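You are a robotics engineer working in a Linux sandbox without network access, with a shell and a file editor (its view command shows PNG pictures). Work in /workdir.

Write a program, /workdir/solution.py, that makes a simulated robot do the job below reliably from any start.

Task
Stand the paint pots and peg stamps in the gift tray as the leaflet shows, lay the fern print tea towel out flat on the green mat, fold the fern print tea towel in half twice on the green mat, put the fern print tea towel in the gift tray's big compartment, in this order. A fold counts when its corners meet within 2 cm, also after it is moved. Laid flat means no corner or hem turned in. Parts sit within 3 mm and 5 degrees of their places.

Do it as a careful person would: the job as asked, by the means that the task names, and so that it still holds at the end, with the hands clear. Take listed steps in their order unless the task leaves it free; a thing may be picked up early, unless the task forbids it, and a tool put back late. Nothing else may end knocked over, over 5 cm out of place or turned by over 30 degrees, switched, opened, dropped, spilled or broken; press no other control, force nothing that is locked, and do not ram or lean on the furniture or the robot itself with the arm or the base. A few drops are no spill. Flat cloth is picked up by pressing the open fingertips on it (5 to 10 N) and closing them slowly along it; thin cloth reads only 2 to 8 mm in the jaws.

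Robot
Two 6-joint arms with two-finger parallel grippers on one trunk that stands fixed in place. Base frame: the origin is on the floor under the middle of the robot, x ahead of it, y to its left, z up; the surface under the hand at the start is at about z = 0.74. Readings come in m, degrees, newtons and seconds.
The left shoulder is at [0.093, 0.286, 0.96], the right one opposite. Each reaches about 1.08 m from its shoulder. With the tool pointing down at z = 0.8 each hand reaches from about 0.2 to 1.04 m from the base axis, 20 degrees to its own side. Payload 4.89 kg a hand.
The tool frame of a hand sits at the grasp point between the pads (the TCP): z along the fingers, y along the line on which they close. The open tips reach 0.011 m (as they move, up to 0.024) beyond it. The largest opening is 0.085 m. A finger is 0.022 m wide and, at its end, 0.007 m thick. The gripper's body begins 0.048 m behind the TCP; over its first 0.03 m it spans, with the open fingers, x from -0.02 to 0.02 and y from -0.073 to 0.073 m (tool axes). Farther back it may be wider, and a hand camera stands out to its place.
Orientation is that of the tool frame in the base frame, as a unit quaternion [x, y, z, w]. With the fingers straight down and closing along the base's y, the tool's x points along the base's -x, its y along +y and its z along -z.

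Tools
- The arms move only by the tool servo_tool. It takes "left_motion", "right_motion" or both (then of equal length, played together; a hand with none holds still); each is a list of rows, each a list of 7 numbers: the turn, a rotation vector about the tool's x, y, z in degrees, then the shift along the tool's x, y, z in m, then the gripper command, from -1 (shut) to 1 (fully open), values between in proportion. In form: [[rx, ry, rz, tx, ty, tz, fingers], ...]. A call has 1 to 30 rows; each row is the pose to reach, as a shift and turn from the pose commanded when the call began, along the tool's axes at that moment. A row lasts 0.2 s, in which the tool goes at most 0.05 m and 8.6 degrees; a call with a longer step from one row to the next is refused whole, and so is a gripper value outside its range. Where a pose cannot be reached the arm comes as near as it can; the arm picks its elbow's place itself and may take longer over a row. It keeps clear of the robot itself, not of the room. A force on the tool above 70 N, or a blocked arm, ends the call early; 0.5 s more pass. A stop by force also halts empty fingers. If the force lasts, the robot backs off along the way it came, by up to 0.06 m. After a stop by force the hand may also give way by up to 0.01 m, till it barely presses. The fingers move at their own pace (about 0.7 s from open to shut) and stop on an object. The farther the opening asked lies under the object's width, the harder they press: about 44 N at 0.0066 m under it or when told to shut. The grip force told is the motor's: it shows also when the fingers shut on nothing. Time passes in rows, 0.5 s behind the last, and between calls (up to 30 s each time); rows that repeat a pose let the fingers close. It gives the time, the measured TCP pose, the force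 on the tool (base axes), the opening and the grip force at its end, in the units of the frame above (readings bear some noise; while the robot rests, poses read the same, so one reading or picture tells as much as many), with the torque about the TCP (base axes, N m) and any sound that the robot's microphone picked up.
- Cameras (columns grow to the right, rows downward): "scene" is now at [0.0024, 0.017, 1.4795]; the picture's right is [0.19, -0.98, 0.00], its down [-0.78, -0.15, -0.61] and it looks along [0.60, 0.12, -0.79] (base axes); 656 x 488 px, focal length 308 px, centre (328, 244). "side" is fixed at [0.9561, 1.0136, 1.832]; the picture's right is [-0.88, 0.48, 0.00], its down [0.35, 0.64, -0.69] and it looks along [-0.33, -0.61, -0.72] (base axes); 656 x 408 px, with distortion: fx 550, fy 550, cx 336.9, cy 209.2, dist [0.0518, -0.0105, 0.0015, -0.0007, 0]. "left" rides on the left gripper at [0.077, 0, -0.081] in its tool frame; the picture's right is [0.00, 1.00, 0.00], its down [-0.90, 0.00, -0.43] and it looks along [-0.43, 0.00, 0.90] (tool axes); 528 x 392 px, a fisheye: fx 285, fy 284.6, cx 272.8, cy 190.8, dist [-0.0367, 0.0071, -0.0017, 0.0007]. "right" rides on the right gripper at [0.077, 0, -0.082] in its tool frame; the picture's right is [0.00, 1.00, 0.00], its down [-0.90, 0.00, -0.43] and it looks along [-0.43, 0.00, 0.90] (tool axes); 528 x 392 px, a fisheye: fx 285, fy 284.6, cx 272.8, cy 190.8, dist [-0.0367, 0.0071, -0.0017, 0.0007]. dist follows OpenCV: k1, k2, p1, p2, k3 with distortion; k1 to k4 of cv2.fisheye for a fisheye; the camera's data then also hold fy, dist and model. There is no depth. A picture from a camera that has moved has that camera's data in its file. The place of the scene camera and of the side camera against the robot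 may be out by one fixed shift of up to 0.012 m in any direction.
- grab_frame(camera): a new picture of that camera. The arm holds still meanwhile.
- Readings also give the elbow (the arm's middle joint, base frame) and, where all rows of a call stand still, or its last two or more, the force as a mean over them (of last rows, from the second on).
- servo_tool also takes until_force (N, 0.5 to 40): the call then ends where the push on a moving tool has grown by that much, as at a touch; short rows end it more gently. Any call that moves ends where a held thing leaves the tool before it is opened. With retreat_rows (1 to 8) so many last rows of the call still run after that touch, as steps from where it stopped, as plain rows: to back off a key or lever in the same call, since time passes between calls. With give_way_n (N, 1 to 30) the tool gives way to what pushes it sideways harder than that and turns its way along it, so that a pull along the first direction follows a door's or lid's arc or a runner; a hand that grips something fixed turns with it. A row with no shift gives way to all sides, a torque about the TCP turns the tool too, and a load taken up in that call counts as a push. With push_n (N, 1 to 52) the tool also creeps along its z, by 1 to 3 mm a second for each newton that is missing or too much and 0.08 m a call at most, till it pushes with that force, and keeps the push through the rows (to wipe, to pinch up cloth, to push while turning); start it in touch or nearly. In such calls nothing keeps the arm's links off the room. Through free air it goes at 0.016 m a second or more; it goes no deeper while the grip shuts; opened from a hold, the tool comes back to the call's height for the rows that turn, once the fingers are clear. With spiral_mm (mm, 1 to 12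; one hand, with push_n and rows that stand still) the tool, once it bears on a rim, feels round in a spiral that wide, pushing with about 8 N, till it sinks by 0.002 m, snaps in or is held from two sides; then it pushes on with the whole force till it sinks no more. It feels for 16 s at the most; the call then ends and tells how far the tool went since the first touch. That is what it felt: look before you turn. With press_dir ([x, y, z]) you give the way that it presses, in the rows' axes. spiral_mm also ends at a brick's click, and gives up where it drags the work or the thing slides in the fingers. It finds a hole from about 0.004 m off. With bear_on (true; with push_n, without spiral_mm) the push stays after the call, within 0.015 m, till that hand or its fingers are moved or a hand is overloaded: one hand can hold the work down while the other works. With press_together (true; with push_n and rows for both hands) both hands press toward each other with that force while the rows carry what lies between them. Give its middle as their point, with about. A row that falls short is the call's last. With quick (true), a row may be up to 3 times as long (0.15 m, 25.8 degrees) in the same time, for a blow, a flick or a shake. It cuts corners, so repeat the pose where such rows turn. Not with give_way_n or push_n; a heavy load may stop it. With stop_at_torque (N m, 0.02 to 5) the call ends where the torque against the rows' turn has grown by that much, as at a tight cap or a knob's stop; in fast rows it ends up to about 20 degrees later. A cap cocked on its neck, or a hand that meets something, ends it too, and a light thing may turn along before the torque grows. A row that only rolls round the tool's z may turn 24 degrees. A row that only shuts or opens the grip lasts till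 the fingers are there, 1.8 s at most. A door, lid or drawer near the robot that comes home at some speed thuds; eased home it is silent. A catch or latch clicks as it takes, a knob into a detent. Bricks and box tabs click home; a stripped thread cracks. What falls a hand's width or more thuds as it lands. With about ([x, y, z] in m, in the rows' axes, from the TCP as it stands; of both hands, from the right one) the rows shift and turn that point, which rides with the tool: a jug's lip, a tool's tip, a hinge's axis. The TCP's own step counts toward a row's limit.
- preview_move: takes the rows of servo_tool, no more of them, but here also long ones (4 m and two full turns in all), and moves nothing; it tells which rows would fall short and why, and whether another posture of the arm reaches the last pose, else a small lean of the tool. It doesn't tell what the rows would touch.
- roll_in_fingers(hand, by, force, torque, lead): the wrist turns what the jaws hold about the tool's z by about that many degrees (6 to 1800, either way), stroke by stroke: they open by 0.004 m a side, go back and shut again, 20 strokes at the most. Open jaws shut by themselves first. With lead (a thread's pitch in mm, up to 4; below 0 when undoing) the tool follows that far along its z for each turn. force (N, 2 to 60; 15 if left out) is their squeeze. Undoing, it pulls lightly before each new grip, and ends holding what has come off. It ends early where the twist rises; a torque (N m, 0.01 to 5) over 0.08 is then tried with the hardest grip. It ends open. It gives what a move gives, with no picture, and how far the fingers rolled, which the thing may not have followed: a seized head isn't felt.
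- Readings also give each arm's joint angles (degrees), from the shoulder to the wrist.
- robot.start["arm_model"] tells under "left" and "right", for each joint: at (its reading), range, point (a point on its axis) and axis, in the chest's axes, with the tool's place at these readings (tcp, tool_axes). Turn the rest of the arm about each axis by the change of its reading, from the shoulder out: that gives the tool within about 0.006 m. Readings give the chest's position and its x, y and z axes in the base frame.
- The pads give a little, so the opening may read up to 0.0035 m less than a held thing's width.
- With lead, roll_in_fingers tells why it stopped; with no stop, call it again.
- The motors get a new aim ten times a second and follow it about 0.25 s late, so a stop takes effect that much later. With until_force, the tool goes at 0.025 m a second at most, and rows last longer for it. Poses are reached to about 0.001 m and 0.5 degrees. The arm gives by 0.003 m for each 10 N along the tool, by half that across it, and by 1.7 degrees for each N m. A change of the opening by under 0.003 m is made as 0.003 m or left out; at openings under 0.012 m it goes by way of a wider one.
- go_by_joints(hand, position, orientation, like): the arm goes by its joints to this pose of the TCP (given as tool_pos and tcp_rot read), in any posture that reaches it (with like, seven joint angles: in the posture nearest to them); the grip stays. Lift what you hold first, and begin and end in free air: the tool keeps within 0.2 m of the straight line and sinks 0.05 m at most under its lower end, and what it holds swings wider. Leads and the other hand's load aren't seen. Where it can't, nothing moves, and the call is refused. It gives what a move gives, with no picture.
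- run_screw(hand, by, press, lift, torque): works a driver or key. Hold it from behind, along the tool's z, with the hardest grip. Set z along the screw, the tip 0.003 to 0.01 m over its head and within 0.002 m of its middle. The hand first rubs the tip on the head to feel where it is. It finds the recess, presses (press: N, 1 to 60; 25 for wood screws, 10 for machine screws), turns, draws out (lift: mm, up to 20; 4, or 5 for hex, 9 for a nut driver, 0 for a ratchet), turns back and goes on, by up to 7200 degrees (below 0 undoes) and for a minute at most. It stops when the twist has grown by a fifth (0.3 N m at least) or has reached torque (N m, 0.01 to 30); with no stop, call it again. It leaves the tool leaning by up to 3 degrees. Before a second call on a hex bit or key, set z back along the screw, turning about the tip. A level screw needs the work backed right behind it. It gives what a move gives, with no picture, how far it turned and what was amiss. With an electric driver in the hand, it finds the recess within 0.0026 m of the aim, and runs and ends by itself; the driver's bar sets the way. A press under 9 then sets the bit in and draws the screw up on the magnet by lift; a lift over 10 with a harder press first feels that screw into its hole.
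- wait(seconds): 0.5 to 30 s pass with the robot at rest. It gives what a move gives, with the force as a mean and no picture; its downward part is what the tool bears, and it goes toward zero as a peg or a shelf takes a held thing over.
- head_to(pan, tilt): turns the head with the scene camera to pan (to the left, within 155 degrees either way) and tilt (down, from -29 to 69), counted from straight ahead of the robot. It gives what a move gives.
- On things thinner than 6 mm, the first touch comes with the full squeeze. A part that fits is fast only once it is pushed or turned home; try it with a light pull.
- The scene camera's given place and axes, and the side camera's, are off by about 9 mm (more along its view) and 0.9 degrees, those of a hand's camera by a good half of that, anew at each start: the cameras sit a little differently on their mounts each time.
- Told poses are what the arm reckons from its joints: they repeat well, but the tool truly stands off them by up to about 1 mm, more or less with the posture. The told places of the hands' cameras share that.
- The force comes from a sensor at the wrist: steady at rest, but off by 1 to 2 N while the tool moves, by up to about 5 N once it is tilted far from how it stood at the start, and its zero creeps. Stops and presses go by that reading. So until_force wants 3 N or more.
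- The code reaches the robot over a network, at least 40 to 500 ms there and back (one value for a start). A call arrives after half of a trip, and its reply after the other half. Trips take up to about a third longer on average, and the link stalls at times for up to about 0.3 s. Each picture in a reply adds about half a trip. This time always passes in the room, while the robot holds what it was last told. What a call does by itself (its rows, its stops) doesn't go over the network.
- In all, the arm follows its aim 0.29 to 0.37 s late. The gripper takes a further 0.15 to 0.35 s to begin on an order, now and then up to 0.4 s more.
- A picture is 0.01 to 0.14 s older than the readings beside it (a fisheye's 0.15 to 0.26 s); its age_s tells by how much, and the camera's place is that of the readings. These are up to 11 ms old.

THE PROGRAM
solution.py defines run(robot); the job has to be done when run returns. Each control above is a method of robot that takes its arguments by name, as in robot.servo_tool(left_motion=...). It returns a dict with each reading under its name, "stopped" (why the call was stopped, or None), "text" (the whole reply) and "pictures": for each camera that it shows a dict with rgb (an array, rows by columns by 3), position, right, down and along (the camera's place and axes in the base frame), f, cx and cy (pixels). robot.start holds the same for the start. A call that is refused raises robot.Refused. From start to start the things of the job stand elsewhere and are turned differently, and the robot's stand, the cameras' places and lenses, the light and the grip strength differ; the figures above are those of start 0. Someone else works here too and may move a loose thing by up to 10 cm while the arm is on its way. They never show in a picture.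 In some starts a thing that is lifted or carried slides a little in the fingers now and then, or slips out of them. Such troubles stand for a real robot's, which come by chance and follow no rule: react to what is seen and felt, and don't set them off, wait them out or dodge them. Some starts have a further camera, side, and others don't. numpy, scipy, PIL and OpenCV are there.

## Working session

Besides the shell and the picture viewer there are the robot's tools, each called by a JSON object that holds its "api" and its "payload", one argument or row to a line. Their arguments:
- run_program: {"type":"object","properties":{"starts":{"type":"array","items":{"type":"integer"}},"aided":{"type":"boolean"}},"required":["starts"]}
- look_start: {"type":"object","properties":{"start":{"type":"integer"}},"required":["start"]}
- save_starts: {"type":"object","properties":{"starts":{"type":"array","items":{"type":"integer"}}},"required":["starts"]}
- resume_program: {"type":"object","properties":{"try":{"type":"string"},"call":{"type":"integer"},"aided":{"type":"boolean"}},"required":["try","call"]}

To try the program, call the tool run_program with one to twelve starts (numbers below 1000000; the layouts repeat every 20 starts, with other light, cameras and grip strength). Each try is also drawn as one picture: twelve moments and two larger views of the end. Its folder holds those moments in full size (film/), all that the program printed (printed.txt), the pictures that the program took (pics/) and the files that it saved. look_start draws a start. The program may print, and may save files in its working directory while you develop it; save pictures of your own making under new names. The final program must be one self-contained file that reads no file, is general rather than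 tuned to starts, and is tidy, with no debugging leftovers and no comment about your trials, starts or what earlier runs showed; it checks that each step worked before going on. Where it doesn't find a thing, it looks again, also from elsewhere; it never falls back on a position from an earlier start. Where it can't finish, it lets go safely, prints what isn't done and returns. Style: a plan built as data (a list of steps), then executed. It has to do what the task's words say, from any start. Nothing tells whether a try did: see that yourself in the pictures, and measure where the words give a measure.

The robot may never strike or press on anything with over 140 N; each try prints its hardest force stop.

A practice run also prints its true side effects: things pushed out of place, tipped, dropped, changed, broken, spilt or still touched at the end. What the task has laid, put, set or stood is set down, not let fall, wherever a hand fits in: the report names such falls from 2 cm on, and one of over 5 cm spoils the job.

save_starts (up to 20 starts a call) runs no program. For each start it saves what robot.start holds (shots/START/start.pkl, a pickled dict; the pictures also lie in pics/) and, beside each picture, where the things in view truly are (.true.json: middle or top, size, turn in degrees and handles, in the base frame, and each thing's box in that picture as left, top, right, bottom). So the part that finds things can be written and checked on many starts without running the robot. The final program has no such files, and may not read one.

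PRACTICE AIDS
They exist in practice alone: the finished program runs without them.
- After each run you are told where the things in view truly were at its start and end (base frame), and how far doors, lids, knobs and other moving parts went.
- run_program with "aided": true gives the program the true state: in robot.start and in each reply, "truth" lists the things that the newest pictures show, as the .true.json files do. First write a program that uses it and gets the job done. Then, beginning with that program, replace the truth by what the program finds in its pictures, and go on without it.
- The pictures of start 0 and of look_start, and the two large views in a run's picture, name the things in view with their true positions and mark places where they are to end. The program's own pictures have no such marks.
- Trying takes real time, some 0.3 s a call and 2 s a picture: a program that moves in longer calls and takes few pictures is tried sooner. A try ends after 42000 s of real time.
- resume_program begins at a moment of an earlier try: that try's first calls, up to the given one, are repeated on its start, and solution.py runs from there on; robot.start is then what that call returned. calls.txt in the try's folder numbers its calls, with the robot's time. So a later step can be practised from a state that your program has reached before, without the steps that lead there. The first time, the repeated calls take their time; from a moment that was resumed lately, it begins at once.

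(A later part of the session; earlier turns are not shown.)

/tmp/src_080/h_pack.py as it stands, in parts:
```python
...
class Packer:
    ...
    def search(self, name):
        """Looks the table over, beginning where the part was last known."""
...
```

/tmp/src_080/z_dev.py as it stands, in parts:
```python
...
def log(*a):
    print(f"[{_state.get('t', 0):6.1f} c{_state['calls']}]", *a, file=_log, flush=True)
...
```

```bash
cd /workdir; cat dev/folds.py; python dev/folds.py runs/085_* ; python dev/folds.py runs/074_*
```

```text
import sys, re, json, glob, numpy as np
for d in sys.argv[1:]:
    L = [l for l in open(d + '/log.txt') if '] FOLD' in l]
    if not L: continue
    mat = json.load(open(sorted(glob.glob(d + '/o*.json'))[0]))['mat']; out = []
    for l in L:
        C = np.array(re.findall(r'[abcd]\((-?\d+),(-?\d+),(-?\d+)\)', l), float); D = np.linalg.norm(C[:, None] - C, axis=2)
        if D.max() > 300:
            txt = ''
            for name, pair in (('near', np.argsort(C[:, 0])[:2]), ('far', np.argsort(C[:, 0])[2:])):
                lo, hi = sorted(pair, key=lambda k: C[k, 2]); txt += f"{name}{(C[hi] - C[lo]).astype(int).tolist()}={D[lo, hi]:.0f} ".replace(', ', ',')
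            out.append(txt)
        else: out.append(f"{D.max():.0f}{np.ptp(C, axis=0).astype(int).tolist()}".replace(', ', ','))
    print(d[5:].replace('_start', '/'), f"{mat[0][0]:.2f}", ' '.join(out))
085/100 0.57 near[-4,8,12]=15 far[2,-3,0]=4  18[5,9,16]
085/101 0.78 near[10,3,23]=25 far[4,1,2]=5  13[2,5,13]
085/102 0.72 near[3,6,3]=7 far[1,1,1]=2  14[12,7,3]
085/105 0.67 near[1,7,3]=8 far[1,5,3]=6  11[5,7,11]
085/106 0.77 near[-3,9,16]=19 far[3,-12,1]=12  17[10,16,8]
085/108 0.77 near[3,6,9]=11 far[-2,8,3]=9  18[12,13,6]
085/111 0.73 near[1,6,4]=7 far[3,4,2]=5  11[9,5,6]
085/112 0.67 near[-8,17,4]=19 far[0,7,1]=7  21[14,15,8]
085/114 0.77 near[-3,6,4]=8 far[0,12,2]=12  11[7,11,5]
085/117 0.72 near[2,8,7]=11 far[1,-7,0]=7  17[1,14,10]
085/119 0.72 near[-1,7,1]=7 far[-3,7,4]=9  10[7,7,8]
074/83 0.78 near[-1,2,10]=10 far[3,-24,0]=24  24[10,24,9] 24[10,23,13] 27[27,8,7]
074/84 0.58 near[3,8,2]=9 far[3,3,7]=8  10[6,7,8] 13[9,7,9] 12[10,8,7]
074/87 0.67 near[2,5,19]=20 far[2,5,4]=7  12[2,7,11] 16[5,6,15] 14[10,5,10]
074/89 0.73 near[8,-1,16]=18 far[4,3,3]=6  11[3,5,10] 14[5,6,13] 11[6,6,9]
074/90 0.62 near[3,2,18]=18 far[6,4,2]=7  11[5,7,10] 13[7,7,10] 51[20,49,15]
074/95 0.58 near[4,3,18]=19 far[3,5,8]=10  7[3,5,5] 15[8,6,13] 92[63,66,9]
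074/96 0.68 near[-1,0,20]=20 far[0,3,3]=4  15[5,6,14] 18[7,6,17] 14[5,7,13]
074/98 0.67 near[5,5,4]=8 far[4,4,3]=6  9[4,8,5] 10[5,7,7] 11[9,8,4]
```

```bash
cd /workdir; cat src/k_spread.py
```

```text
# ---------------------------------------------------------------- spreading the towel

SPREAD_STEPS = 60
LAYS = 4  # how often the open towel is laid before it is taken by one corner again
OPEN = 0.86 * LONG * SHORT  # the area from which the towel's four sides show

Move = collections.namedtuple("Move", "cost grips then")  # pinches by hand, and what is done with them


class Spreader:
    """Goes hand over hand from corner to corner till the towel lies open, then lays it by a long hem till it is flat."""

    def __init__(self, cloth):
        self.cloth, self.bench = cloth, cloth.bench
        self.chance = np.random.default_rng(0)
        self.sequels = None  # lists the moves for the free hand while the other one holds on
        self.shunned = []
        self.lays = self.lays_in_a_row = self.strokes_left = 0

    def is_flat(self, outline, gap=0.01, shortfall=0.0045):
        """Whether the towel lies on the mat at its full size, with no hem or corner turned in."""
        mat, slack = self.bench.mat, 0.001 * np.clip(self.lays - 2, 0, 5)
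        return bool(outline.area > (0.99 - 2 * (shortfall + slack)) * LONG * SHORT and outline.gaps().max() < gap + slack
                    and (outline.sides() > np.array([SHORT, SHORT, LONG, LONG]) - shortfall - slack).all()
                    and (np.abs(mat.local(outline.frame())) < mat.half).all())

    def doubt(self, corner):
        """The cost of relying on a corner; chance keeps a choice that leads nowhere from being made again and again."""
        shunned = sum(distance(corner.tip, spot) < 0.09 for spot in self.shunned)
        return min(corner.flaw, 4) + 3 * shunned + self.chance.uniform(0, 0.4)

    def any_corners(self, outline, hands):
        """Moves that begin anew, with the towel hanging from one corner."""
        for corner in outline.corners:
            for hand in hands:
                across = SIDE[hand] * self.bench.mat.local(corner.tip)[1] < 0
                cost = 20 + self.doubt(corner) - 8 * distance(corner.tip, outline.centre) + across
                yield Move(cost, {hand: Grip.across_corner(corner)}, self.hang)

    def far_ends(self, outline, holder):
        """Moves that take the corner which hung lowest."""
        for corner in outline.corners:
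            length = distance(at(corner.tip, TABLE), self.cloth.tips(holder))
            yield Move(10 + self.doubt(corner) / 2 - 30 * length, {OTHER[holder]: Grip.across_corner(corner)}, self.lay_by_diagonal)

    def hem_ends(self, outline, holder):
        """Moves that take a neighbour of the corner held, or both ends of another hem: best a long one that nothing covers."""
        held, by_long_hem = self.cloth.tips(holder), functools.partial(self.lay_by_hem, longest=LONG - 0.044)
        for corner in outline.corners:
            length, on_top = distance(at(corner.tip, TABLE), held), outline.on_top(corner, held[:2])
            cost = self.doubt(corner) + min(abs(length - 0.38) / 0.05 + 4 * (0.9 - on_top), 2 + abs(length - 0.26) / 0.04)
            if cost < 6.5:
                then = by_long_hem if on_top > 0.8 and length < 0.41 else self.lay_by_hem
                yield Move(cost, {OTHER[holder]: Grip.across_corner(corner)}, then)
            for end in (end for end in outline.corners if distance(end.tip, held[:2]) > 0.36):
                length, on_top = distance(corner.tip, end.tip), outline.on_top(corner, end.tip)
                if 0.33 < length < 0.46 and on_top > 0.67:
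                    cost = self.doubt(corner) / 2 + self.doubt(end) / 8 + 4 * (0.95 - on_top)
                    yield Move(cost, {holder: Grip.across_corner(corner), OTHER[holder]: Grip.across_corner(end)}, by_long_hem)

    def long_hems(self, outline):
        """Moves that lay the open towel once more, best by the long hem whose corners are bare."""
        frame = outline.frame()
        for first, last in zip(frame, np.roll(frame, -1, 0)):
            along, grips = unit(last - first), {}
            if abs(along[1]) < 0.8 or distance(first, last) < LONG - 0.07:
                continue
            cost = float(along[1] < 0) + self.chance.uniform(0, 0.5)
            for end, way in ((first, along), (last, -along)):
                corner = outline.corner_near(end)
                flaw = min(corner.flaw, 4) + distance(corner.tip, end) / 0.015
                grip = Grip.at_corner(corner.tip, way, left_of(along)) if flaw < 3.5 else Grip.across_corner(corner)
                grips["left" if way[1] < 0 else "right"], cost = grip, cost + flaw
            yield Move(cost, grips, functools.partial(self.lay_flat, away=np.sign(along[1])))

    def is_feasible(self, move):
        """Whether the pinches lie on the mat, within reach and clear of the other hand; turns them to suit the move."""
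        cloth, mat = self.cloth, self.bench.mat
        if len({*move.grips, *cloth.held}) == 2:
            left, right = (move.grips[h].spot if h in move.grips else cloth.tips(h)[:2] for h in HANDS)
            if distance(left, right) < 0.17 or left[1] - right[1] < 0.05:
                return False
            for hand, grip in move.grips.items():
                grip.yaw = wrap(heading(left - right) - 90 - 25 * SIDE[hand])
        return all((np.abs(mat.local(grip.start)) < mat.half + 0.005).all() and cloth.stance(hand, grip) is not None
                   for hand, grip in move.grips.items())

    def hand_over(self, keeper):
        if OTHER[keeper] in self.cloth.held:
            self.shunned = [self.cloth.tips(OTHER[keeper])[:2]]
            self.cloth.release(OTHER[keeper])

    def hang(self, keeper):
        self.hand_over(keeper)
        self.cloth.trail(keeper)
        self.sequels, self.shunned, self.lays_in_a_row = self.far_ends, [], 0

    def lay_by_diagonal(self, keeper):
        if self.cloth.hoist() < 0.32:
            return self.hang(keeper)
        self.lay_triangle(keeper)

    def lay_triangle(self, keeper):
        """Leaves the towel folded along a diagonal, with its other two corners standing out."""
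        self.cloth.lay_out(1, 0.265, [0.1, 0.0])
        self.hand_over(keeper)
        self.sequels = self.hem_ends

    def lay_by_hem(self, keeper, longest=0.44):
        """Draws the towel out toward the robot, which bares its far corners; the hands' spread tells which side they hold."""
        cloth = self.cloth
        spread = cloth.hoist(longest)
        if spread > 0.41:
            self.lay_triangle(keeper)
        elif spread > 0.29:
            cloth.lay_out(-1, 0.275, [-0.155, 0.0])
            cloth.release(*HANDS)
        else:
            cloth.lay_out(-1, 0.28, [-0.21, -0.08 * SIDE[keeper]], floor=0.12)
            self.hand_over(keeper)
            cloth.swing(self.bench.mat.point([-0.19, 0.2 * SIDE[keeper]]), 0.1)
            self.sequels = self.hem_ends

    def lay_flat(self, keeper, away):
        cloth = self.cloth
        if not 0.29 < cloth.hoist(LONG) < LONG - 0.015:
            return self.hang(keeper)
        cloth.lay_out(away, SHORT - 2 * INSET, [away * (SHORT / 2 - INSET) - 0.018, 0.0])
        cloth.smooth_out()
        self.count_lay()
        self.strokes_left = 3

    def count_lay(self):
        self.lays, self.lays_in_a_row, self.strokes_left = self.lays + 1, self.lays_in_a_row + 1, 0

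    def inside_short_hem(self, hand, inset):
        """The line across the towel that runs that far inside the short hem on one hand's side."""
        middle, outward = self.cloth.side(90 * SIDE[hand])
        return middle - inset * outward, left_of(outward)

    def needs_turning_over(self, outline):
        """Whether something is turned under that a pinch would only press in, and the near hem is fit to lay the towel by."""
        (near, outward), sides = self.cloth.side(180), outline.sides()
        spots = [crossing((near, left_of(outward)), self.inside_short_hem(hand, 0.04)) for hand in HANDS]
        fit = (outline.area > OPEN and distance(*spots) > LONG - 0.13 and outward[0] < -0.95
               and sides[:2].mean() > SHORT - 0.027 and max(map(outline.gap, [near, *spots])) < 0.008)
        return fit and self.lays_in_a_row < LAYS and (self.lays_in_a_row > 0 or sides[3] < LONG - 0.01)

    def turn_over(self):
        """Slides the near hem over the table's edge and lays the towel by it, which brings up what was turned under."""
        cloth, mat = self.cloth, self.bench.mat
        self.count_lay()
        (near, outward), ahead, inset = cloth.side(180), direction(mat.yaw), OVERHANG + 0.018
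        line = near - inset * outward, left_of(outward)
        grips = {hand: Grip(crossing(line, self.inside_short_hem(hand, 0.06)), line[1], -outward, centred=True) for hand in HANDS}
        middle, aside = np.clip(-mat.centre[1], -0.025, 0.025), distance(*(grip.spot for grip in grips.values())) / 2 + 0.001
        cloth.slide(grips, (*(cloth.edge(middle + SIDE[hand] * aside)[0] + (inset - OVERHANG) * ahead for hand in HANDS), 0.0))
        cloth.look(NEARER)
        spots = {hand: crossing(cloth.edge(), self.inside_short_hem(hand, 0.04)) for hand in HANDS}
        cloth.clasp(spots, ahead, OVERHANG, closer=0.005, lean=30)
        cloth.hoist(LONG)
        end = np.array([SHORT / 2 - 0.04, 0.0])
        cloth.lay_out(1, SHORT - 0.02, end - [0.01, 0.0])
        cloth.swing(mat.point(end), 0.014, lean=-25 * ahead, step=0.01)
        cloth.release(*HANDS, opening=0.03)
        self.strokes_left = 3

    def iron(self, outline):
        """Irons the corners of the far hem, then those of the near one, then once more those of the worse one."""
        frame, grips = outline.frame(), {}
        local = self.bench.mat.local(frame) - self.bench.mat.local(frame.mean(0))
        hem = {3: 1, 2: -1, 1: local[outline.gaps().argmax(), 0]}[self.strokes_left]
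        self.strokes_left -= 1
        for k in np.flatnonzero(hem * local[:, 0] > 0):
            inward = unit(unit(frame[k - 1] - frame[k]) + unit(frame[k - 3] - frame[k]))
            grips["left" if local[k, 1] > 0 else "right"] = Grip(frame[k] + max(0.055, 2 * outline.gaps()[k] + 0.02) * inward, inward, inward, centred=True, span=0.016)
        if len(grips) == 2 and self.is_feasible(Move(0, grips, None)):
            self.cloth.iron(grips)

    def advance(self):
        """Looks, and makes the next move; tells whether the towel lies flat."""
        cloth = self.cloth
        holder = next(iter(cloth.held), None)
        if holder and self.sequels is None:
            self.hang(holder)
        outline = cloth.look() if holder else cloth.find()
        if holder and outline.area > OPEN:
            cloth.release(holder)
            return False
        if holder:
            moves = [*self.sequels(outline, holder), *self.any_corners(outline, [OTHER[holder]])]
        elif self.strokes_left < 2 and self.is_flat(outline):
            return True
        elif self.strokes_left and self.is_flat(outline, gap=0.026, shortfall=0.04):
            self.iron(outline)
            return False
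        elif self.needs_turning_over(outline):
            self.turn_over()
            return False
        else:
            moves = [*self.any_corners(outline, HANDS)]
            moves += self.long_hems(outline) if outline.area > 0.8 * OPEN and self.lays_in_a_row < LAYS else []
        move = next(filter(self.is_feasible, sorted(moves, key=lambda move: move.cost)), None)
        if move is None:
            self.sequels = None
            raise Trouble("no corner of the towel is within reach")
        keeper = list(move.grips)[-1]
        if holder in move.grips:
            cloth.release(holder)
        if len(move.grips) + len(cloth.held) == 1:
            self.bench.park(OTHER[keeper])
        self.shunned += [grip.start for grip in move.grips.values()]
        self.strokes_left = 0
        cloth.pinch(move.grips)
        self.sequels, self.shunned = None, []
        move.then(keeper)
        return False

    def spread(self):
        """Lays the towel out flat on the mat."""
        cloth, troubles = self.cloth, 0
        self.sequels, self.shunned, self.lays_in_a_row = None, [], 0
        for _ in range(SPREAD_STEPS):
            try:
                if self.advance():
                    return
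                troubles = 0
            except Trouble as trouble:
                print(f"{trouble}; looking again")
                troubles += 1
                cloth.free_empty_hands()
                if troubles % 3 == 0 or len(cloth.held) == 2:
                    cloth.put_down()
                elif troubles % 3 == 2:
                    self.sequels = None
        raise Trouble("the towel doesn't lie flat")
```

```bash
cd /workdir; cat exp/full.py; cat exp/s3.py; grep -h -B3 'FOLD' runs/085_start112/log.txt | cut -c1-260; nproc; free -g | head -2
```

```text
trace(Packer, 'search', 'hover', 'pass_on', 'turn_over', 'insert', 'sight_hole', 'is_seated', 'feel_in', 'has_slid', 'find_tray', 'review')
trace(Spreader, 'hang', 'lay_by_diagonal', 'lay_by_hem', 'lay_flat')
_flat = Spreader.is_flat
def _spy_flat(self, o, **k):
    r = _flat(self, o, **k)
    return r
Spreader.is_flat = _spy_flat
def corner_state(o):
    t = TRUTH['fern print tea towel']; C = np.array(t['own_corners']); F = o.frame(); mid = F.mean(0); txt = ''
    for k, c in zip('abcd', C):
        f = F[np.linalg.norm(F - c[:2], axis=1).argmin()]
        txt += f" {k}[{'F' if f[0] > mid[0] else 'N'}{'L' if f[1] > mid[1] else 'R'}] in{(c[:2] - f) @ unit(mid - f) * 1000:.0f} z{c[2] * 1000 - 740:.0f}"
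    return txt + f" sides {np.round(np.linalg.norm(C - np.roll(C, -1, 0), axis=1) * 1000).astype(int).tolist()} open {t['lies_open']} mid {np.round(mid * 1000)} | {o.sides() * 1000} {o.gaps() * 1000}"
_look = Cloth.look
def _spy_look(self, *a):
    o = _look(self, *a)
    if o.area > 0.9 * LONG * SHORT and TRUTH: log('   STATE', corner_state(o))
    return o
Cloth.look = _spy_look
trace(Cloth, 'iron'); trace(Spreader, 'turn_over')
_state['cap'] = 1900
_torque = Rig.torque
def _spy_torque(self, hand, lever):
    r = _torque(self, hand, lever); log('   torque', r * 1000, self.reading[hand + '_wrist_force'], self.pose(hand)[0] * 1000); return r
Rig.torque = _spy_torque
_found = Packer.find_packed
def _spy_found(self):
    r = _found(self); t = TRUTH.get('gift tray'); tray = self.bench.tray
    log('FOUND', len(r), [round(distance(s, tray.hole(n)) * 1000, 1) for n, s in r.items()], ((tray.centre - t['centre'][:2]) * 1000, round(wrap(tray.yaw - t['yaw']), 1)) if t else '')
    if t: log('PARTS', [(round(distance(true_of(n)['centre'][:2], Tray(t['centre'][:2], t['yaw']).hole(n)) * 1000), true_of(n)['tilt'], round(true_of(n)['foot_top_z'][0] * 1000 - 746)) for n in HOLES])
    return r
Packer.find_packed = _spy_found
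def _spy_fold(name, is_neat):
    step = getattr(Folder, name)
    def spy(self):
        o = self.cloth.outline
        try: step(self)
        finally:
            if self.cloth.outline is not o: o = self.cloth.outline; log('FOLD', fold_truth(), o.sides() * 1000, o.gaps() * 1000, corner_text(), is_neat(o))
    setattr(Folder, name, spy)
_spy_fold('first', is_strip); _spy_fold('second', is_quarter)
_clasp = Cloth.clasp
def _spy_clasp(self, spots, *a, **k):
    try: _clasp(self, spots, *a, **k)
    finally: log('CLASP', [round(self.rig.width(h) * 1000) for h in spots])
Cloth.clasp = _spy_clasp
_stowed = is_stowed
def is_stowed(points):
    r = _stowed(points)
    log('FOLD', fold_truth(), corner_text()); log('STOWED', r, fold_truth(), len(points) and ((points - COMPARTMENT).min(0) * 1000, (points - COMPARTMENT).max(0) * 1000), 'top', TRUTH.get('fern print tea towel', {}).get('top_z')); return r
_make_plan = make_plan
def make_plan(bench, cloth):
    def logged(step):
        def action():
            log('STEP', step.what)
            try: step.action()
            except Trouble as e: log('FAILED', e); raise
        return step._replace(action=action)
    return [logged(s) for s in _make_plan(bench, cloth)]
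_run = run
run = guarded(lambda robot: _run(Spy(robot)))
_state['cap'] = 1100
def run_(robot):
    name, bench, rig, cloth = resumed(robot)
    folds(bench, cloth, 3)
    log('END', in_tray(bench.tray), fold_truth())
run = guarded(run_)
[ 694.9 c394]    pic p093_left
[ 697.1 c396]    pic p094_left
[ 697.1 c396] o08 area 0.50 [0.5, 0.6, 1.3, 2.8] [441. 153.] T [[860, 55, 741], [433, 46, 744], [425, 63, 748], [860, 62, 742]] open 0.51 top 0.754 sides [427, 19, 435, 7]
[ 697.1 c396] FOLD ab 427 cd 435 bc 19 da 7 ac 435 bd 427 [146.9 148.6 433.9 439.4] [1.1 0.6 6.7 0.9] a(860,55,1) b(433,46,4) c(425,63,8) d(860,62,2) True
--
[ 741.5 c415]    pic p098_left
[ 743.4 c417]    pic p099_left
[ 743.4 c417] o09 area 0.26 [1.3, 1.8, 1.8, 1.9] [155. 220.] T [[775, 48, 741], [768, 41, 748], [782, 56, 749], [775, 56, 743]] open 0.26 top 0.76 sides [12, 21, 9, 8]
[ 743.4 c417] FOLD ab 12 cd 9 bc 21 da 8 ac 13 bd 17 [150.8 153.3 217.8 218. ] [5.3 2.9 1.5 4.8] a(775,48,1) b(768,41,8) c(782,56,9) d(775,56,3) True
2
               total        used        free      shared  buff/cache   available
Mem:               3           0           3           0           0           3
```

```bash
cd /workdir; awk '/STEP fold the towel in half$/{f=1} f{print} /FOLD/{if(f) exit}' runs/085_start112/log.txt | cut -c1-240; sed -n '372,396p' runs/085_start112/calls.txt | cut -c1-200; cat exp/r16.py | head -60
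```

```text
[ 635.4 c362] STEP fold the towel in half
[ 639.1 c364]    pic p089_left
[ 639.1 c364]    shift [ 0.1 -0. ]
[ 642.7 c366]    pic p090_right
[ 642.7 c366]    shift [-0.2 -1.4]
[ 655.6 c371]    pic p091_left
[ 655.6 c371] pinch left [660.2 178.6] yaw 92 tilt 0 w 0.003 took 20 d [-17, 112, 0]
[ 655.6 c371] pinch right [ 682.2 -227. ] yaw 92 tilt 0 w 0.003 took 20 b [8, -108, 1]
[ 658.2 c373]    stop: stopped in row 5 (right hand): touch  ([0.6603, 0.1831, 0.7889], [-0.2, -2.8, -0.8], 0.003) ([0.6826, -0.2321, 0.7887], [0.2, 2.4, 0.8], 0.003)
[ 659.0 c375] stretch 0.406 -> 0.412 of 0.431 [0.003, 0.003] ['d [-10, 110, 24]', 'b [2, -103, 24]']
[ 693.2 c392]    pic p092_left
[ 694.9 c394]    pic p093_left
[ 697.1 c396]    pic p094_left
[ 697.1 c396] o08 area 0.50 [0.5, 0.6, 1.3, 2.8] [441. 153.] T [[860, 55, 741], [433, 46, 744], [425, 63, 748], [860, 62, 742]] open 0.51 top 0.754 sides [427, 19, 435, 7]
[ 697.1 c396] FOLD ab 427 cd 435 bc 19 da 7 ac 435 bd 427 [146.9 148.6 433.9 439.4] [1.1 0.6 6.7 0.9] a(860,55,1) b(433,46,4) c(425,63,8) d(860,62,2) True
372 656.7 s servo_tool
373 658.2 s servo_tool
374 659.0 s servo_tool
375 659.1 s grab_frame
376 661.2 s servo_tool
377 664.2 s servo_tool
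378 666.3 s servo_tool
379 669.8 s servo_tool
380 672.5 s servo_tool
381 676.4 s servo_tool
382 677.4 s servo_tool
383 679.5 s servo_tool
384 681.4 s servo_tool
385 682.5 s servo_tool
386 684.0 s servo_tool
387 685.7 s servo_tool
388 687.0 s servo_tool
389 689.8 s servo_tool
390 690.9 s servo_tool
391 693.2 s servo_tool
392 693.2 s grab_frame
393 694.9 s servo_tool
394 695.0 s grab_frame
395 697.1 s servo_tool
396 697.1 s grab_frame
def legs(rig, what, hands, cam=None):
    snap(rig, cam or hands[0]); C = np.array(TRUTH['fern print tea towel']['own_corners']); txt = ''
    tips = {h: rig.pose(h)[0] + tip_reach(rig.width(h)) * rig.pose(h)[1][:, 2] for h in hands}
    bar = unit(tips['left'] - tips['right']) if len(hands) > 1 else rig.pose(hands[0])[1][:, 0]
    d = (C - np.mean(list(tips.values()), 0)) * 1000; out = d @ bar; leg = np.linalg.norm(d - np.outer(out, bar), axis=1)
    log(f"s{_state['s']:02d}", what, [round(rig.width(h) * 1000, 1) for h in hands], ' '.join(f"{'abcd'[k]}{leg[k]:.0f}/{out[k]:.0f}" for k in range(4)))
def true_tray(rig):
    snap(rig, 'scene'); t = TRUTH['gift tray']; return Tray(t['centre'][:2], t['yaw'])
def in_tray(tray):
    C = np.array(TRUTH['fern print tea towel']['own_corners']); m = np.array(TRUTH['fern print tea towel']['centre'])
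    return f"mid {(tray.local(m) - COMPARTMENT) * 1000} z {np.round(C[:, 2] * 1000 - 745).astype(int).tolist()} top {TRUTH['fern print tea towel']['top_z']}"
def watch(rig):
    cams = ['scene'] + (['side'] if 'side' in rig.robot.start.get('pictures', {}) else [])
    try: rig.robot.grab_frame(camera='side'); cams = ['side']
    except Exception: cams = ['scene']
    return cams
def folds(bench, cloth, first, last=4, cams=None):
    f = Folder(cloth); bench.tray = true_tray(bench.rig); cloth.look(NEARER if first else 0); log('START', fold_truth(), corner_text())
    spy_swings(*(cams or watch(bench.rig)))
    _clasp = Cloth.clasp
    def clasp(self, *a, **k):
        try: _clasp(self, *a, **k)
        finally:
            for h in HANDS: self.rig.picture(h)
            log('CLASP', [self.rig.width(h) for h in HANDS], [nearest_corner(self.rig, h) for h in HANDS], corner_text())
    Cloth.clasp = clasp
    for step in (f.first, f.second, f.turn_round, f.stow)[first:last]:
        try: step()
        except Trouble as e:
            print(e); log('TROUBLE', e)
            if cloth.held: return
        o = cloth.outline; log('FOLD', fold_truth(), o.sides() * 1000, o.gaps() * 1000, corner_text()); print(step.__name__, fold_truth())
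```

```bash
cd /workdir; cat > dev/folds2.py <<'E'
import sys, re, json, glob, numpy as np
rows = []
for d in sys.argv[1:]:
    try: L = open(d + '/log.txt').read().split('\n')
    except Exception: continue
    T = None; pin = {}; Tp = None
    for l in L:
        m = re.search(r' T (\[\[.*?\]\])', l)
        if m: T = np.array(json.loads(m.group(1)), float)
        m = re.search(r'pinch (left|right) \[ *(\S+) +(\S+?) *\] .* w (\S+) took \S+ (\w) \[(.*)\]', l)
        if m: pin[m.group(1)] = (np.array([float(m.group(2)), float(m.group(3))]), float(m.group(4)), m.group(5), json.loads('[' + m.group(6) + ']')); Tp = T
        if '] FOLD' in l and Tp is not None and len(pin) == 2:
            C = np.array(re.findall(r'[abcd]\((-?\d+),(-?\d+),(-?\d+)\)', l), float)
            if len(C) != 4: continue
            D = np.linalg.norm(C[:, None] - C, axis=2)
            if D.max() < 300: continue
            txt = d[5:].replace('_start', '/')
            for h in ('right', 'left'):
                p = pin[h][0]; two = np.argsort(np.linalg.norm(Tp[:, :2] - p, axis=1))[:2]; n, f = sorted(two, key=lambda k: Tp[k, 0])
                u = (Tp[f] - Tp[n])[:2]; u /= np.linalg.norm(u); off = (p - (Tp[f] + Tp[n])[:2] / 2) @ u
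                txt += f" | {h[0]} off {off:+.1f} w{pin[h][1]*1000:.0f} short:{'N' if 'abcd'[n] == pin[h][2] else 'F'}{abs(pin[h][3][1])} N-F {(C[n] - C[f]).astype(int).tolist()}"
            print(txt); pin = {}
E
python dev/folds2.py runs/074_* runs/085_* 
```

```text
074/83 | r off +3.1 w3 short:F116 N-F [-1, 2, 10] | l off -2.7 w3 short:N116 N-F [-3, 24, 0]
074/84 | r off +3.0 w3 short:F113 N-F [3, 8, 2] | l off -3.2 w3 short:N113 N-F [3, 3, 7]
074/87 | r off -2.5 w2 short:N113 N-F [2, 5, 19] | l off +2.1 w3 short:N115 N-F [2, 5, 4]
074/89 | r off -4.9 w3 short:N108 N-F [8, -1, 16] | l off +0.1 w3 short:F116 N-F [4, 3, 3]
074/90 | r off -1.3 w3 short:N113 N-F [3, 2, 18] | l off -2.6 w3 short:N114 N-F [6, 4, 2]
074/95 | r off +1.0 w3 short:F102 N-F [4, 3, 18] | l off -1.2 w4 short:F116 N-F [3, 5, 8]
074/96 | r off -3.3 w3 short:N112 N-F [-1, 0, 20] | l off +2.5 w3 short:F116 N-F [0, 3, 3]
074/98 | r off +2.8 w3 short:F113 N-F [5, 5, 4] | l off -3.0 w2 short:N115 N-F [4, 4, 3]
085/100 | r off -1.6 w4 short:F116 N-F [-4, 8, 12] | l off -2.3 w3 short:N114 N-F [-2, 3, 0]
085/101 | r off -6.6 w3 short:N107 N-F [10, 3, 23] | l off -4.5 w3 short:N116 N-F [4, 1, 2]
085/102 | r off -2.5 w4 short:N116 N-F [3, 6, 3] | l off -1.6 w4 short:N116 N-F [1, 1, 1]
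085/105 | r off -1.7 w2 short:F115 N-F [1, 7, 3] | l off -2.3 w3 short:N115 N-F [1, 5, 3]
085/106 | r off -0.3 w2 short:F113 N-F [-3, 9, 16] | l off -5.6 w2 short:N112 N-F [-3, 12, -1]
085/108 | r off -0.9 w3 short:N114 N-F [3, 6, 9] | l off -2.2 w3 short:N115 N-F [-2, 8, 3]
085/111 | r off -1.2 w2 short:N115 N-F [1, 6, 4] | l off -2.4 w3 short:N114 N-F [3, 4, 2]
085/112 | r off +3.3 w3 short:F108 N-F [-8, 17, 4] | l off -5.3 w3 short:N112 N-F [0, 7, 1]
085/114 | r off -3.0 w3 short:N115 N-F [-3, 6, 4] | l off -3.3 w3 short:N114 N-F [0, 12, 2]
085/117 | r off -1.7 w4 short:N116 N-F [2, 8, 7] | l off -4.4 w2 short:N113 N-F [-1, 7, 0]
085/119 | r off -3.3 w2 short:F116 N-F [-1, 7, 1] | l off -0.3 w3 short:F115 N-F [-3, 7, 4]
```

```bash
cd /workdir; awk '/def first/,/def far_end_shift/' /tmp/src_074/l_fold.py; for r in 075 076 077 078 079 080 081; do ls -d runs/${r}_* | tr '\n' ' '; echo; done; python dev/folds2.py runs/07[0-35-9]_* runs/08[0-4]_* runs/06*
```

```text
    def first(self):
        """Brings the long hems together, and lays the strip lengthwise with its near end out over the table's edge."""
        cloth, mat, span = self.cloth, self.bench.mat, 0.07
        (left, outward), (right, _) = self.side(90), self.side(-90)
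        cloth.pinch({hand: Grip(end - 0.016 * SIDE[hand] * outward, left_of(outward), -SIDE[hand] * outward, True, heading(outward), span)
                     for hand, end in zip(HANDS, (left, right))})
        spread, depth, edge = cloth.spread(), (SHORT - span) / 2, -mat.half[0] - MARGIN
        cloth.swing(cloth.middle(), 0.03)
        cloth.stretch(spread + 0.025)
        cloth.swing(cloth.middle(), depth + 0.04, rest=2)
        cloth.swing(mat.point([edge - 0.04, 0.0]), depth + 0.04, wrap(mat.yaw + 90 - heading(cloth.bar())))
        cloth.swing(mat.point([edge - 0.04, 0.0]), 0.025, rest=2)
        cloth.swing(mat.point([edge + depth + 0.055, 0.0]), 0.018, step=0.015)
        ahead, aside, lean = edge + LONG / 2, self.aside() - 0.055, 25 * direction(mat.yaw + 90)
        cloth.swing(mat.point([edge + depth + 0.08, 0.0]), depth + 0.045, step=0.015)
        cloth.swing(mat.point([ahead, aside + 0.177]), depth + 0.045, -90, lean=lean / 2, rest=2)
        for to_go, height in ((0.175, depth + 0.02), (0.08, depth - 0.014), (0.022, 0.036), (0.004, 0.018)):
            cloth.swing(mat.point([ahead, aside + to_go]), height, lean=lean / 2, step=0.015)
        cloth.swing(mat.point([ahead - OVERHANG, aside]), 0.013, lean=lean, step=0.008)
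        cloth.release(*HANDS, opening=0.026)
        if not is_strip(cloth.look(NEARER)):
            raise Trouble("the corners of the fold don't meet")

    def far_end_shift(self, far, way, drawn):
runs/075_start95 
runs/076_start90 
runs/077_start90 
runs/078_start90 
runs/079_start95 
runs/080_start95 
runs/081_start93 
073/81 | r off +2.8 w3 short:F108 N-F [-2, 9, 2] | l off +3.3 w2 short:F115 N-F [-3, 10, 1]
073/83 | r off +4.7 w2 short:F111 N-F [0, 9, 8] | l off -3.1 w2 short:N112 N-F [1, 6, 1]
073/84 | r off -1.1 w4 short:N115 N-F [1, 7, 9] | l off -0.6 w4 short:N116 N-F [2, 4, 6]
073/87 | r off -3.1 w4 short:N110 N-F [4, 0, 17] | l off -0.6 w3 short:N115 N-F [1, 7, 3]
073/89 | r off -2.0 w5 short:N114 N-F [1, 3, 9] | l off +4.9 w3 short:F114 N-F [0, 4, 9]
073/95 | r off -0.5 w4 short:N113 N-F [3, 2, 24] | l off -0.7 w4 short:F116 N-F [4, 5, 1]
073/98 | r off +2.8 w3 short:F111 N-F [-1, 14, 5] | l off -0.4 w2 short:N114 N-F [1, 9, 2]
060/0 | r off +3.7 w2 short:F113 N-F [1, 4, 6] | l off +1.2 w2 short:N113 N-F [2, 4, 0]
063/8 | r off +3.5 w3 short:F110 N-F [3, 5, 1] | l off +1.5 w3 short:F113 N-F [0, 12, 0]
065/40 | r off +1.8 w4 short:N108 N-F [-6, 17, 5] | l off -0.8 w3 short:N114 N-F [-2, 10, -6]
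065/41 | r off -3.0 w4 short:N113 N-F [-2, 11, 21] | l off +1.5 w3 short:F114 N-F [4, 4, 0]
065/43 | r off +2.9 w2 short:F112 N-F [0, 8, 3] | l off +3.3 w3 short:F112 N-F [2, 9, -2]
065/44 | r off -2.2 w4 short:N111 N-F [18, 4, 23] | l off -4.7 w3 short:N105 N-F [50, -8, 0]
065/47 | r off -0.5 w4 short:N114 N-F [2, 5, 1] | l off +3.6 w3 short:F109 N-F [5, 6, 4]
065/57 | r off +0.3 w3 short:F110 N-F [8, 23, 8] | l off +0.4 w3 short:N114 N-F [9, 3, 4]
066/42 | r off -4.7 w3 short:N108 N-F [3, -2, 21] | l off -1.5 w4 short:F116 N-F [2, 3, 3]
066/45 | r off +0.3 w3 short:F115 N-F [-40, 70, -5] | l off -1.0 w3 short:N115 N-F [0, 7, 1]
066/52 | r off -2.1 w3 short:N110 N-F [5, -4, 23] | l off -0.7 w4 short:F116 N-F [4, 1, 1]
066/54 | r off -10.7 w3 short:N94 N-F [9, -11, 25] | l off +2.2 w4 short:F115 N-F [-1, 5, 0]
066/55 | r off -0.7 w3 short:N114 N-F [1, 6, 11] | l off +1.1 w3 short:N116 N-F [4, 4, 1]
066/58 | r off +1.6 w8 short:F114 N-F [-5, 14, -2] | l off -0.1 w4 short:F111 N-F [-4, 39, 0]
068/61 | r off -3.3 w3 short:N111 N-F [3, 4, 18] | l off -0.7 w4 short:N116 N-F [1, 5, 6]
068/62 | r off -2.0 w3 short:N113 N-F [-2, 5, 10] | l off +1.1 w4 short:F116 N-F [0, 3, 8]
068/63 | r off -0.5 w4 short:N115 N-F [3, 7, 16] | l off +0.6 w4 short:F116 N-F [4, -2, 1]
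068/64 | r off -0.4 w4 short:F111 N-F [2, 9, 18] | l off +2.3 w4 short:F114 N-F [0, 8, 1]
068/66 | r off -1.1 w3 short:N114 N-F [3, 4, 14] | l off -2.0 w4 short:F116 N-F [5, 3, 6]
068/67 | r off -4.2 w10 short:N112 N-F [-5, -17, 20] | l off -1.4 w4 short:N115 N-F [-3, 5, 8]
068/70 | r off +1.8 w4 short:N116 N-F [-1, 5, 13] | l off +0.6 w8 short:F112 N-F [-2, 8, 0]
```

```bash
cd /workdir; cat > dev/folds3.py <<'E'
import sys, re, json, glob, numpy as np
for d in sys.argv[1:]:
    try: L = [l for l in open(d + '/log.txt') if '] FOLD' in l]
    except Exception: continue
    order = None
    for l in L:
        C = np.array(re.findall(r'[abcd]\((-?\d+),(-?\d+),(-?\d+)\)', l), float)
        if len(C) != 4: continue
        D = np.linalg.norm(C[:, None] - C, axis=2)
        if D.max() > 300:
            o = np.argsort(C[:, 0]); near = sorted(o[:2], key=lambda k: C[k, 1]); far = sorted(o[2:], key=lambda k: C[k, 1]); order = far + near[::-1]; S = C
        elif order is not None:
            Q = (C[order] - [*C[order[0], :2], 0]).astype(int)
            print(d[5:].replace('_start', '/'), f"{D.max():.0f}", 'near-far', (C[order[2:]].mean(0) - C[order[:2]].mean(0)).round().astype(int).tolist(), Q.tolist()); order = None
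E
python dev/folds3.py runs/073_* runs/074_* runs/085_* 
```

```text
073/81 15 near-far [4, -2, 6] [[0, 0, 1], [-7, 11, 1], [4, 9, 6], [-3, -2, 8]]
073/83 14 near-far [2, 4, 5] [[0, 0, 1], [0, 8, 3], [3, 13, 5], [2, 3, 9]]
073/84 14 near-far [10, -4, 4] [[0, 0, 1], [2, 5, 3], [12, 2, 2], [10, -4, 10]]
073/87 12 near-far [-2, -2, 6] [[0, 0, 1], [0, 7, 2], [1, 4, 4], [-4, 0, 11]]
073/89 10 near-far [2, -4, 4] [[0, 0, 1], [-2, 5, 4], [5, 0, 4], [-3, -3, 10]]
073/95 13 near-far [-4, 4, 6] [[0, 0, 1], [4, 5, 2], [-3, 9, 2], [0, 3, 13]]
073/98 24 near-far [7, -2, 6] [[0, 0, 1], [0, 10, 4], [12, 12, 4], [2, -7, 14]]
074/83 24 near-far [-2, 8, 6] [[0, 0, 2], [-3, 24, 1], [2, 20, 4], [-8, 20, 10]]
074/84 10 near-far [4, 1, 5] [[0, 0, 1], [2, 5, 5], [5, 7, 7], [6, 0, 9]]
074/87 12 near-far [2, 2, 6] [[0, 0, 1], [0, 6, 1], [1, 7, 3], [2, 3, 12]]
074/89 11 near-far [-2, -2, 6] [[0, 0, 1], [1, 4, 2], [-2, -1, 11], [-1, 2, 4]]
074/90 11 near-far [3, -1, 6] [[0, 0, 1], [2, 6, 2], [5, 5, 3], [3, -1, 11]]
074/95 7 near-far [-2, -2, 4] [[0, 0, 1], [3, 4, 2], [0, 2, 4], [0, -1, 6]]
074/96 15 near-far [2, -4, 8] [[0, 0, 1], [-1, 2, 2], [0, -4, 15], [4, -3, 4]]
074/98 9 near-far [-1, 3, 4] [[0, 0, 1], [4, 3, 3], [0, 8, 5], [2, 1, 6]]
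085/100 18 near-far [2, -4, 11] [[0, 0, 1], [-2, 3, 1], [3, 0, 7], [0, -6, 17]]
085/101 13 near-far [0, 2, 7] [[0, 0, 1], [1, 3, 2], [-1, 5, 3], [1, 1, 14]]
085/102 14 near-far [12, -4, 1] [[0, 0, 1], [-1, 2, 2], [11, -1, 1], [11, -5, 4]]
085/105 11 near-far [2, -2, 7] [[0, 0, 1], [0, 4, 3], [5, 4, 6], [0, -3, 12]]
085/106 17 near-far [6, 6, 3] [[0, 0, 1], [-3, 12, 3], [7, 16, 1], [3, 7, 9]]
085/108 18 near-far [-10, 6, 2] [[0, 0, 1], [-2, 7, 3], [-12, 13, 1], [-10, 5, 7]]
085/111 11 near-far [8, 0, 4] [[0, 0, 1], [1, 4, 3], [9, 5, 6], [7, 0, 7]]
085/112 21 near-far [0, -4, 6] [[0, 0, 1], [0, 8, 3], [7, 8, 9], [-7, -7, 8]]
085/114 11 near-far [1, 0, 3] [[0, 0, 3], [-1, 11, 4], [4, 8, 5], [-3, 3, 8]]
085/117 17 near-far [0, -5, 8] [[0, 0, 1], [-1, 7, 1], [0, 4, 7], [0, -7, 11]]
085/119 10 near-far [0, -2, 4] [[0, 0, 1], [1, 4, 5], [4, 3, 5], [-3, -3, 9]]
```

```bash
cd /workdir; cat src/c_rig.py; cat dev/t_turn.py; cat src/g_bench.py
```

```text
# ---------------------------------------------------------------- the robot

class Arm:
    """Kinematics of one arm, to tell beforehand which poses it reaches."""

    def __init__(self, model, chest):
        self.chest = np.array(chest, float)
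        self.moving = [i for i, axis in enumerate(model["axis"]) if np.any(axis)]
        self.zero = np.array(model["at"], float)[self.moving]
        self.limits = np.array(model["range"], float)[self.moving]
        self.points = np.array(model["point"], float)[self.moving]
        self.axes = np.array([unit(model["axis"][i]) for i in self.moving])
        self.tcp = np.array(model["tcp"], float)
        self.tool_axes = Rotation.from_matrix(np.array(model["tool_axes"], float).T).as_matrix()

    def forward(self, angles):
        turns = Rotation.from_rotvec(self.axes * (angles - self.zero)[:, None], degrees=True).as_matrix()
        axes, shift, joints, lines = np.eye(3), self.chest, [], []
        for point, axis, step in zip(self.points, self.axes, turns):
            joints.append(axes @ point + shift)
            lines.append(axes @ axis)
            axes = axes @ step
            shift = joints[-1] - axes @ point
        return axes @ self.tcp + shift, axes @ self.tool_axes, np.array(joints), np.array(lines)

    def solve(self, place, axes, seed):
        """Joint angles for a pose in the posture of seed, or None."""
        angles = np.array(seed, float)
        for _ in range(60):
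            tcp, tool_axes, joints, lines = self.forward(angles)
            error = np.r_[place - tcp, 0.3 * Rotation.from_matrix(axes @ tool_axes.T).as_rotvec()]
            if np.linalg.norm(error) < 3e-4:
                return angles
            jacobian = np.r_[np.cross(lines, tcp - joints).T, 0.3 * lines.T]
            step = np.degrees(np.linalg.solve(jacobian.T @ jacobian + 1e-4 * np.eye(6), jacobian.T @ error))
            angles += step * min(1.0, 20 / np.abs(step).max())
        return None

    def room(self, angles):
        """Degrees left before a joint's end, a stretched elbow or a straight wrist."""
        if angles is None:
            return -90.0
        ends = np.minimum(angles - self.limits[:, 0], self.limits[:, 1] - angles).min()
        return float(min(ends, angles[2] - 12, angles[4] - 15, 165 - angles[4]))


class Rig:
    """Moves the hands to poses in the base frame and takes pictures."""

    def __init__(self, robot):
        self.robot = robot
        self.reading = robot.start
        self.arms = {h: Arm(robot.start["arm_model"][h], robot.start["chest position"]) for h in HANDS}
        self.aim = {h: self.pose(h) for h in HANDS}
        self.opening = {h: WIDE for h in HANDS}
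        self.mount = {h: np.zeros(6) for h in HANDS}
        self.balance = {h: np.ones(3) for h in HANDS}

    def pose(self, hand):
        return (np.array(self.reading[hand + "_tool_pos"], float),
                Rotation.from_quat(self.reading[hand + "_tcp_rot"]).as_matrix())

    def width(self, hand):
        return self.reading[hand + "_grip_width"]

    def torque(self, hand, lever):
        """The torque on the tool about a point that lies by lever from the TCP."""
        return np.array(self.reading[hand + "_wrist_torque"]) - np.cross(lever, self.reading[hand + "_wrist_force"])

    def room(self, hand, place, axes):
        arm = self.arms[hand]
        return arm.room(arm.solve(np.asarray(place, float), axes, arm.zero))

    def picture(self, hand):
        picture = Picture(self.robot.grab_frame(camera=hand)["pictures"][hand], self.mount[hand], self.balance[hand])
        picture.hide_gripper(*self.pose(hand), self.width(hand))
        return picture

    def play(self, tracks, **options):
        """Sends each hand through its list of (place, axes, opening); gives why it stopped, or None."""
        length = max(len(track) for track in tracks.values())
        tracks = {h: track + track[-1:] * (length - len(track)) for h, track in tracks.items()}
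        for first in range(0, length, 30):
            motions = {}
            for hand, track in tracks.items():
                origin, frame = self.aim[hand]
                motions[hand + "_motion"] = [
                    np.r_[Rotation.from_matrix(frame.T @ axes).as_rotvec(degrees=True), frame.T @ (place - origin),
                          np.clip(2 * opening / WIDE - 1, -1, 1)].tolist()
                    for place, axes, opening in track[first:first + 30]]
            try:
                self.reading = self.robot.servo_tool(**motions, **options)
            except self.robot.Refused as refusal:
                raise Trouble(f"a move was refused ({refusal})") from refusal
            stopped = self.reading["stopped"]
            for hand, track in tracks.items():
                place, axes, self.opening[hand] = track[first:first + 30][-1]
                if not stopped and "push_n" not in options and distance(self.pose(hand)[0], place) > 0.012:
                    stopped = "fell short"
            for hand, track in tracks.items():
                self.follow(hand, *track[first:first + 30][-1][:2], bool(stopped or "push_n" in options))
            if stopped:
                return stopped
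        return None

    def follow(self, hand, place, axes, cut_short):
        """Keeps the record of the commanded pose, from which rows count, in line with the readings."""
        now, now_axes = self.pose(hand)
        twist = Rotation.from_matrix(axes.T @ now_axes).as_rotvec()
        twist_share = 1.0 if np.linalg.norm(twist) > np.radians(1.2) else 0.0 if cut_short else 0.25
        share = 1.0 if cut_short or distance(now, place) > 0.002 else 0.25
        self.aim[hand] = (place + share * (now - place), axes @ Rotation.from_rotvec(twist_share * twist).as_matrix())

    def track(self, hand, poses, step=0.045, rows=1):
        """Rows along straight legs through (place, axes, opening) poses; None keeps a value."""
        (place, axes), opening, track = self.aim[hand], self.opening[hand], []
        for pose in poses:
            pose = tuple(pose) + (None,) * (3 - len(pose))
            goal = place if pose[0] is None else np.asarray(pose[0], float)
            goal_axes = axes if pose[1] is None else pose[1]
            opening = opening if pose[2] is None else pose[2]
            angle = 10 * Rotation.from_matrix(axes.T @ between(axes, goal_axes, 0.1)).magnitude()
            count = int(max(rows, np.ceil(distance(goal, place) / step), np.ceil(angle / 0.135)))
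            track += [(place + (goal - place) * k / count, between(axes, goal_axes, k / count), opening)
                      for k in range(1, count + 1)]
            place, axes = goal, goal_axes
        return track

    def go(self, hand, *poses, step=0.045, rest=0, **options):
        """Moves one hand through the poses and rests for some rows."""
        track = self.track(hand, poses, step)
        return self.play({hand: track + track[-1:] * rest}, **options)

    def poise(self, hand, place):
        """Moves a hand to a place, and makes up for what the readings show it to be off."""
        for _ in range(3):
            stopped = self.go(hand, (place,), step=0.02, rest=2)
            if stopped or distance(self.pose(hand)[0][:2], place[:2]) < 0.0004:
                return stopped
            self.aim[hand] = self.pose(hand)[0], self.aim[hand][1]
        return None

    def grip(self, hand, opening):
        return self.go(hand, (None, None, opening))

    def rise(self, hand, z, **options):
        place = self.aim[hand][0]
        return self.go(hand, (at(place, z),), **options) if place[2] < z - 0.001 else None

    def move(self, step=0.045, rows=1, rest=0, options=None, **goals):
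        """Moves the hands together, each to a (place, axes, opening), and rests for some rows."""
        rows = max(len(self.track(h, [goal], step, rows)) for h, goal in goals.items())
        tracks = {h: self.track(h, [goal], step, rows) for h, goal in goals.items()}
        return self.play({h: t + t[-1:] * rest for h, t in tracks.items()}, **(options or {}))


import re, sys
from t_moves import *
for d in sorted(glob.glob('runs/07[34]_*')):
    out = []; prev = ''
    for l in open(d + '/log.txt'):
        if 'START' in l: break
        if re.search(r'\] lay_(flat|by_hem) \(', l): prev = 'L' if 'flat' in l else 'H'
        if re.search(r'\] iron \(', l): prev = 'i'
        m = re.search(r'\] (o\d\d) area ([\d.]+)', l)
        if m and float(m.group(2)) > 0.8 and prev != 'i':
            b, c, s, o, j = setup(d, m.group(1)); c.outline = o; s.lays_in_a_row = int(prev == 'L')
            near, outward = c.side(180); spots = [crossing((near, left_of(outward)), s.inside_short_hem(h, 0.04)) for h in HANDS]
            F = o.frame(); far = sorted(F, key=lambda p: -p[0])[:2]
            out.append(f"{prev}{m.group(1)} {m.group(2)} {'TURN' if s.needs_turning_over(o) else '-'} {np.round(o.sides() * 1000).astype(int).tolist()} far{distance(*far) * 1000:.0f}/{distance(*[o.corner_near(f).tip for f in far]) * 1000:.0f} g{[round(o.gap(p) * 1000) for p in [near, *spots]]}".replace(', ', ' '))
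            prev = 'i'
    print(d[5:].replace('_start', '/'), ' | '.join(out))
# ---------------------------------------------------------------- getting one's bearings

SIDE = {"left": 1, "right": -1}
OTHER = {"left": "right", "right": "left"}
CRUISE = TABLE + 0.15  # a height of the TCP that clears everything on the table


class Bench:
    """The robot at its table, and what it knows of the things on it."""

    def __init__(self, robot):
        self.rig = Rig(robot)
        self.mat = self.tray = None
        self.loose = {}
        self.packed = []

    def get_bearings(self):
        """Finds the mat, calibrates the hand cameras on its edges and finds the tray."""
        rig, views, mat = self.rig, {h: [] for h in HANDS}, None
        for ahead, aside in ((0.6, 0.33), (0.75, 0.22), (0.5, 0.22)):
            rig.move(rest=1, **{h: ([ahead, SIDE[h] * aside, 1.1], tool(0, -15), WIDE) for h in HANDS})
            for hand in HANDS:
                views[hand].append(rig.picture(hand))
            mat = sight_mat(views["left"] + views["right"])
            if mat is not None and mat.half.min() > 0.16:
                break
        if mat is None:
            raise Trouble("the green mat isn't to be seen")
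        for back, aside, height, yaw, pitch in ((0.06, 0.2, 0.24, 0, -15), (0.1, 0.22, 0.17, 80, -10), (0.1, 0.22, 0.17, -80, -10)):
            rig.move(rest=1, **{h: (at(mat.point([-back, SIDE[h] * aside]), TABLE + height), tool(SIDE[h] * yaw, pitch))
                                for h in HANDS})
            for hand in HANDS:
                views[hand].append(rig.picture(hand))
        for hand in HANDS:
            rig.balance[hand] = white_balance(views[hand], mat)
            for picture in views[hand]:
                picture.balance = rig.balance[hand]
        self.mat, rig.mount, misfit = calibrate(views, mat)
        if misfit > 1.0:
            raise Trouble("the hand cameras don't agree on the mat's edges")
        self.tray = sight_tray(views["left"], self.mat.point([0, 0.4]))

    def parking(self, hand):
        return at(self.mat.point([-0.1, SIDE[hand] * 0.42]), TABLE + 0.24), tool(0, -10)

    def park(self, hand):
        place = self.rig.aim[hand][0]
        if distance(place, self.parking(hand)[0]) > 0.01 and self.rig.go(hand, (at(place, max(place[2], CRUISE)),), self.parking(hand)):
            self.rig.go(hand, self.parking(hand))

    def stand_back(self):
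        for hand in HANDS:
            self.park(hand)

    def make_way(self, hand, spot):
        """Parks the other hand if it is near where this one is going."""
        if SIDE[hand] * (spot[1] - self.rig.aim[OTHER[hand]][0][1]) < 0.4:
            self.park(OTHER[hand])

    def travel(self, hand, place, axes, opening=None):
        """Takes a hand up, across and down to a pose."""
        self.make_way(hand, place)
        start, legs = self.rig.aim[hand][0], []
        if distance(start[:2], place[:2]) > 0.04:
            legs += [(at(start, CRUISE),)] * int(start[2] < CRUISE - 0.002)
            legs += [(at(place, CRUISE), axes, opening)] * int(place[2] < CRUISE - 0.002)
        return self.rig.go(hand, *legs, (place, axes, opening), rest=1)

    def look(self, hand, spot, height=0.26, opening=WIDE):
        """A picture from above a spot on the table, or from as near to it as the hand gets."""
        place, axes = at(np.asarray(spot, float) + [0.05, 0.0], TABLE + height), tool(0, -12)
        for _ in range(12):
            if self.rig.room(hand, place, axes) > 4:
                break
            place = place + at(0.03 * unit(self.parking(hand)[0][:2] - place[:2]), 0.0)
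        self.travel(hand, place, axes, opening)
        return self.rig.picture(hand)

    def let_go(self):
        """Sets down whatever the hands hold, opens them and lifts them clear."""
        rig = self.rig
        for hand in HANDS:
            if rig.width(hand) > rig.opening[hand] + 0.001 and rig.opening[hand] < 0.04:
                rig.go(hand, (at(rig.aim[hand][0], TABLE + 0.03),), step=0.005, until_force=5)
            if rig.opening[hand] < 0.05:
                rig.grip(hand, 0.052)
            rig.rise(hand, CRUISE)
```

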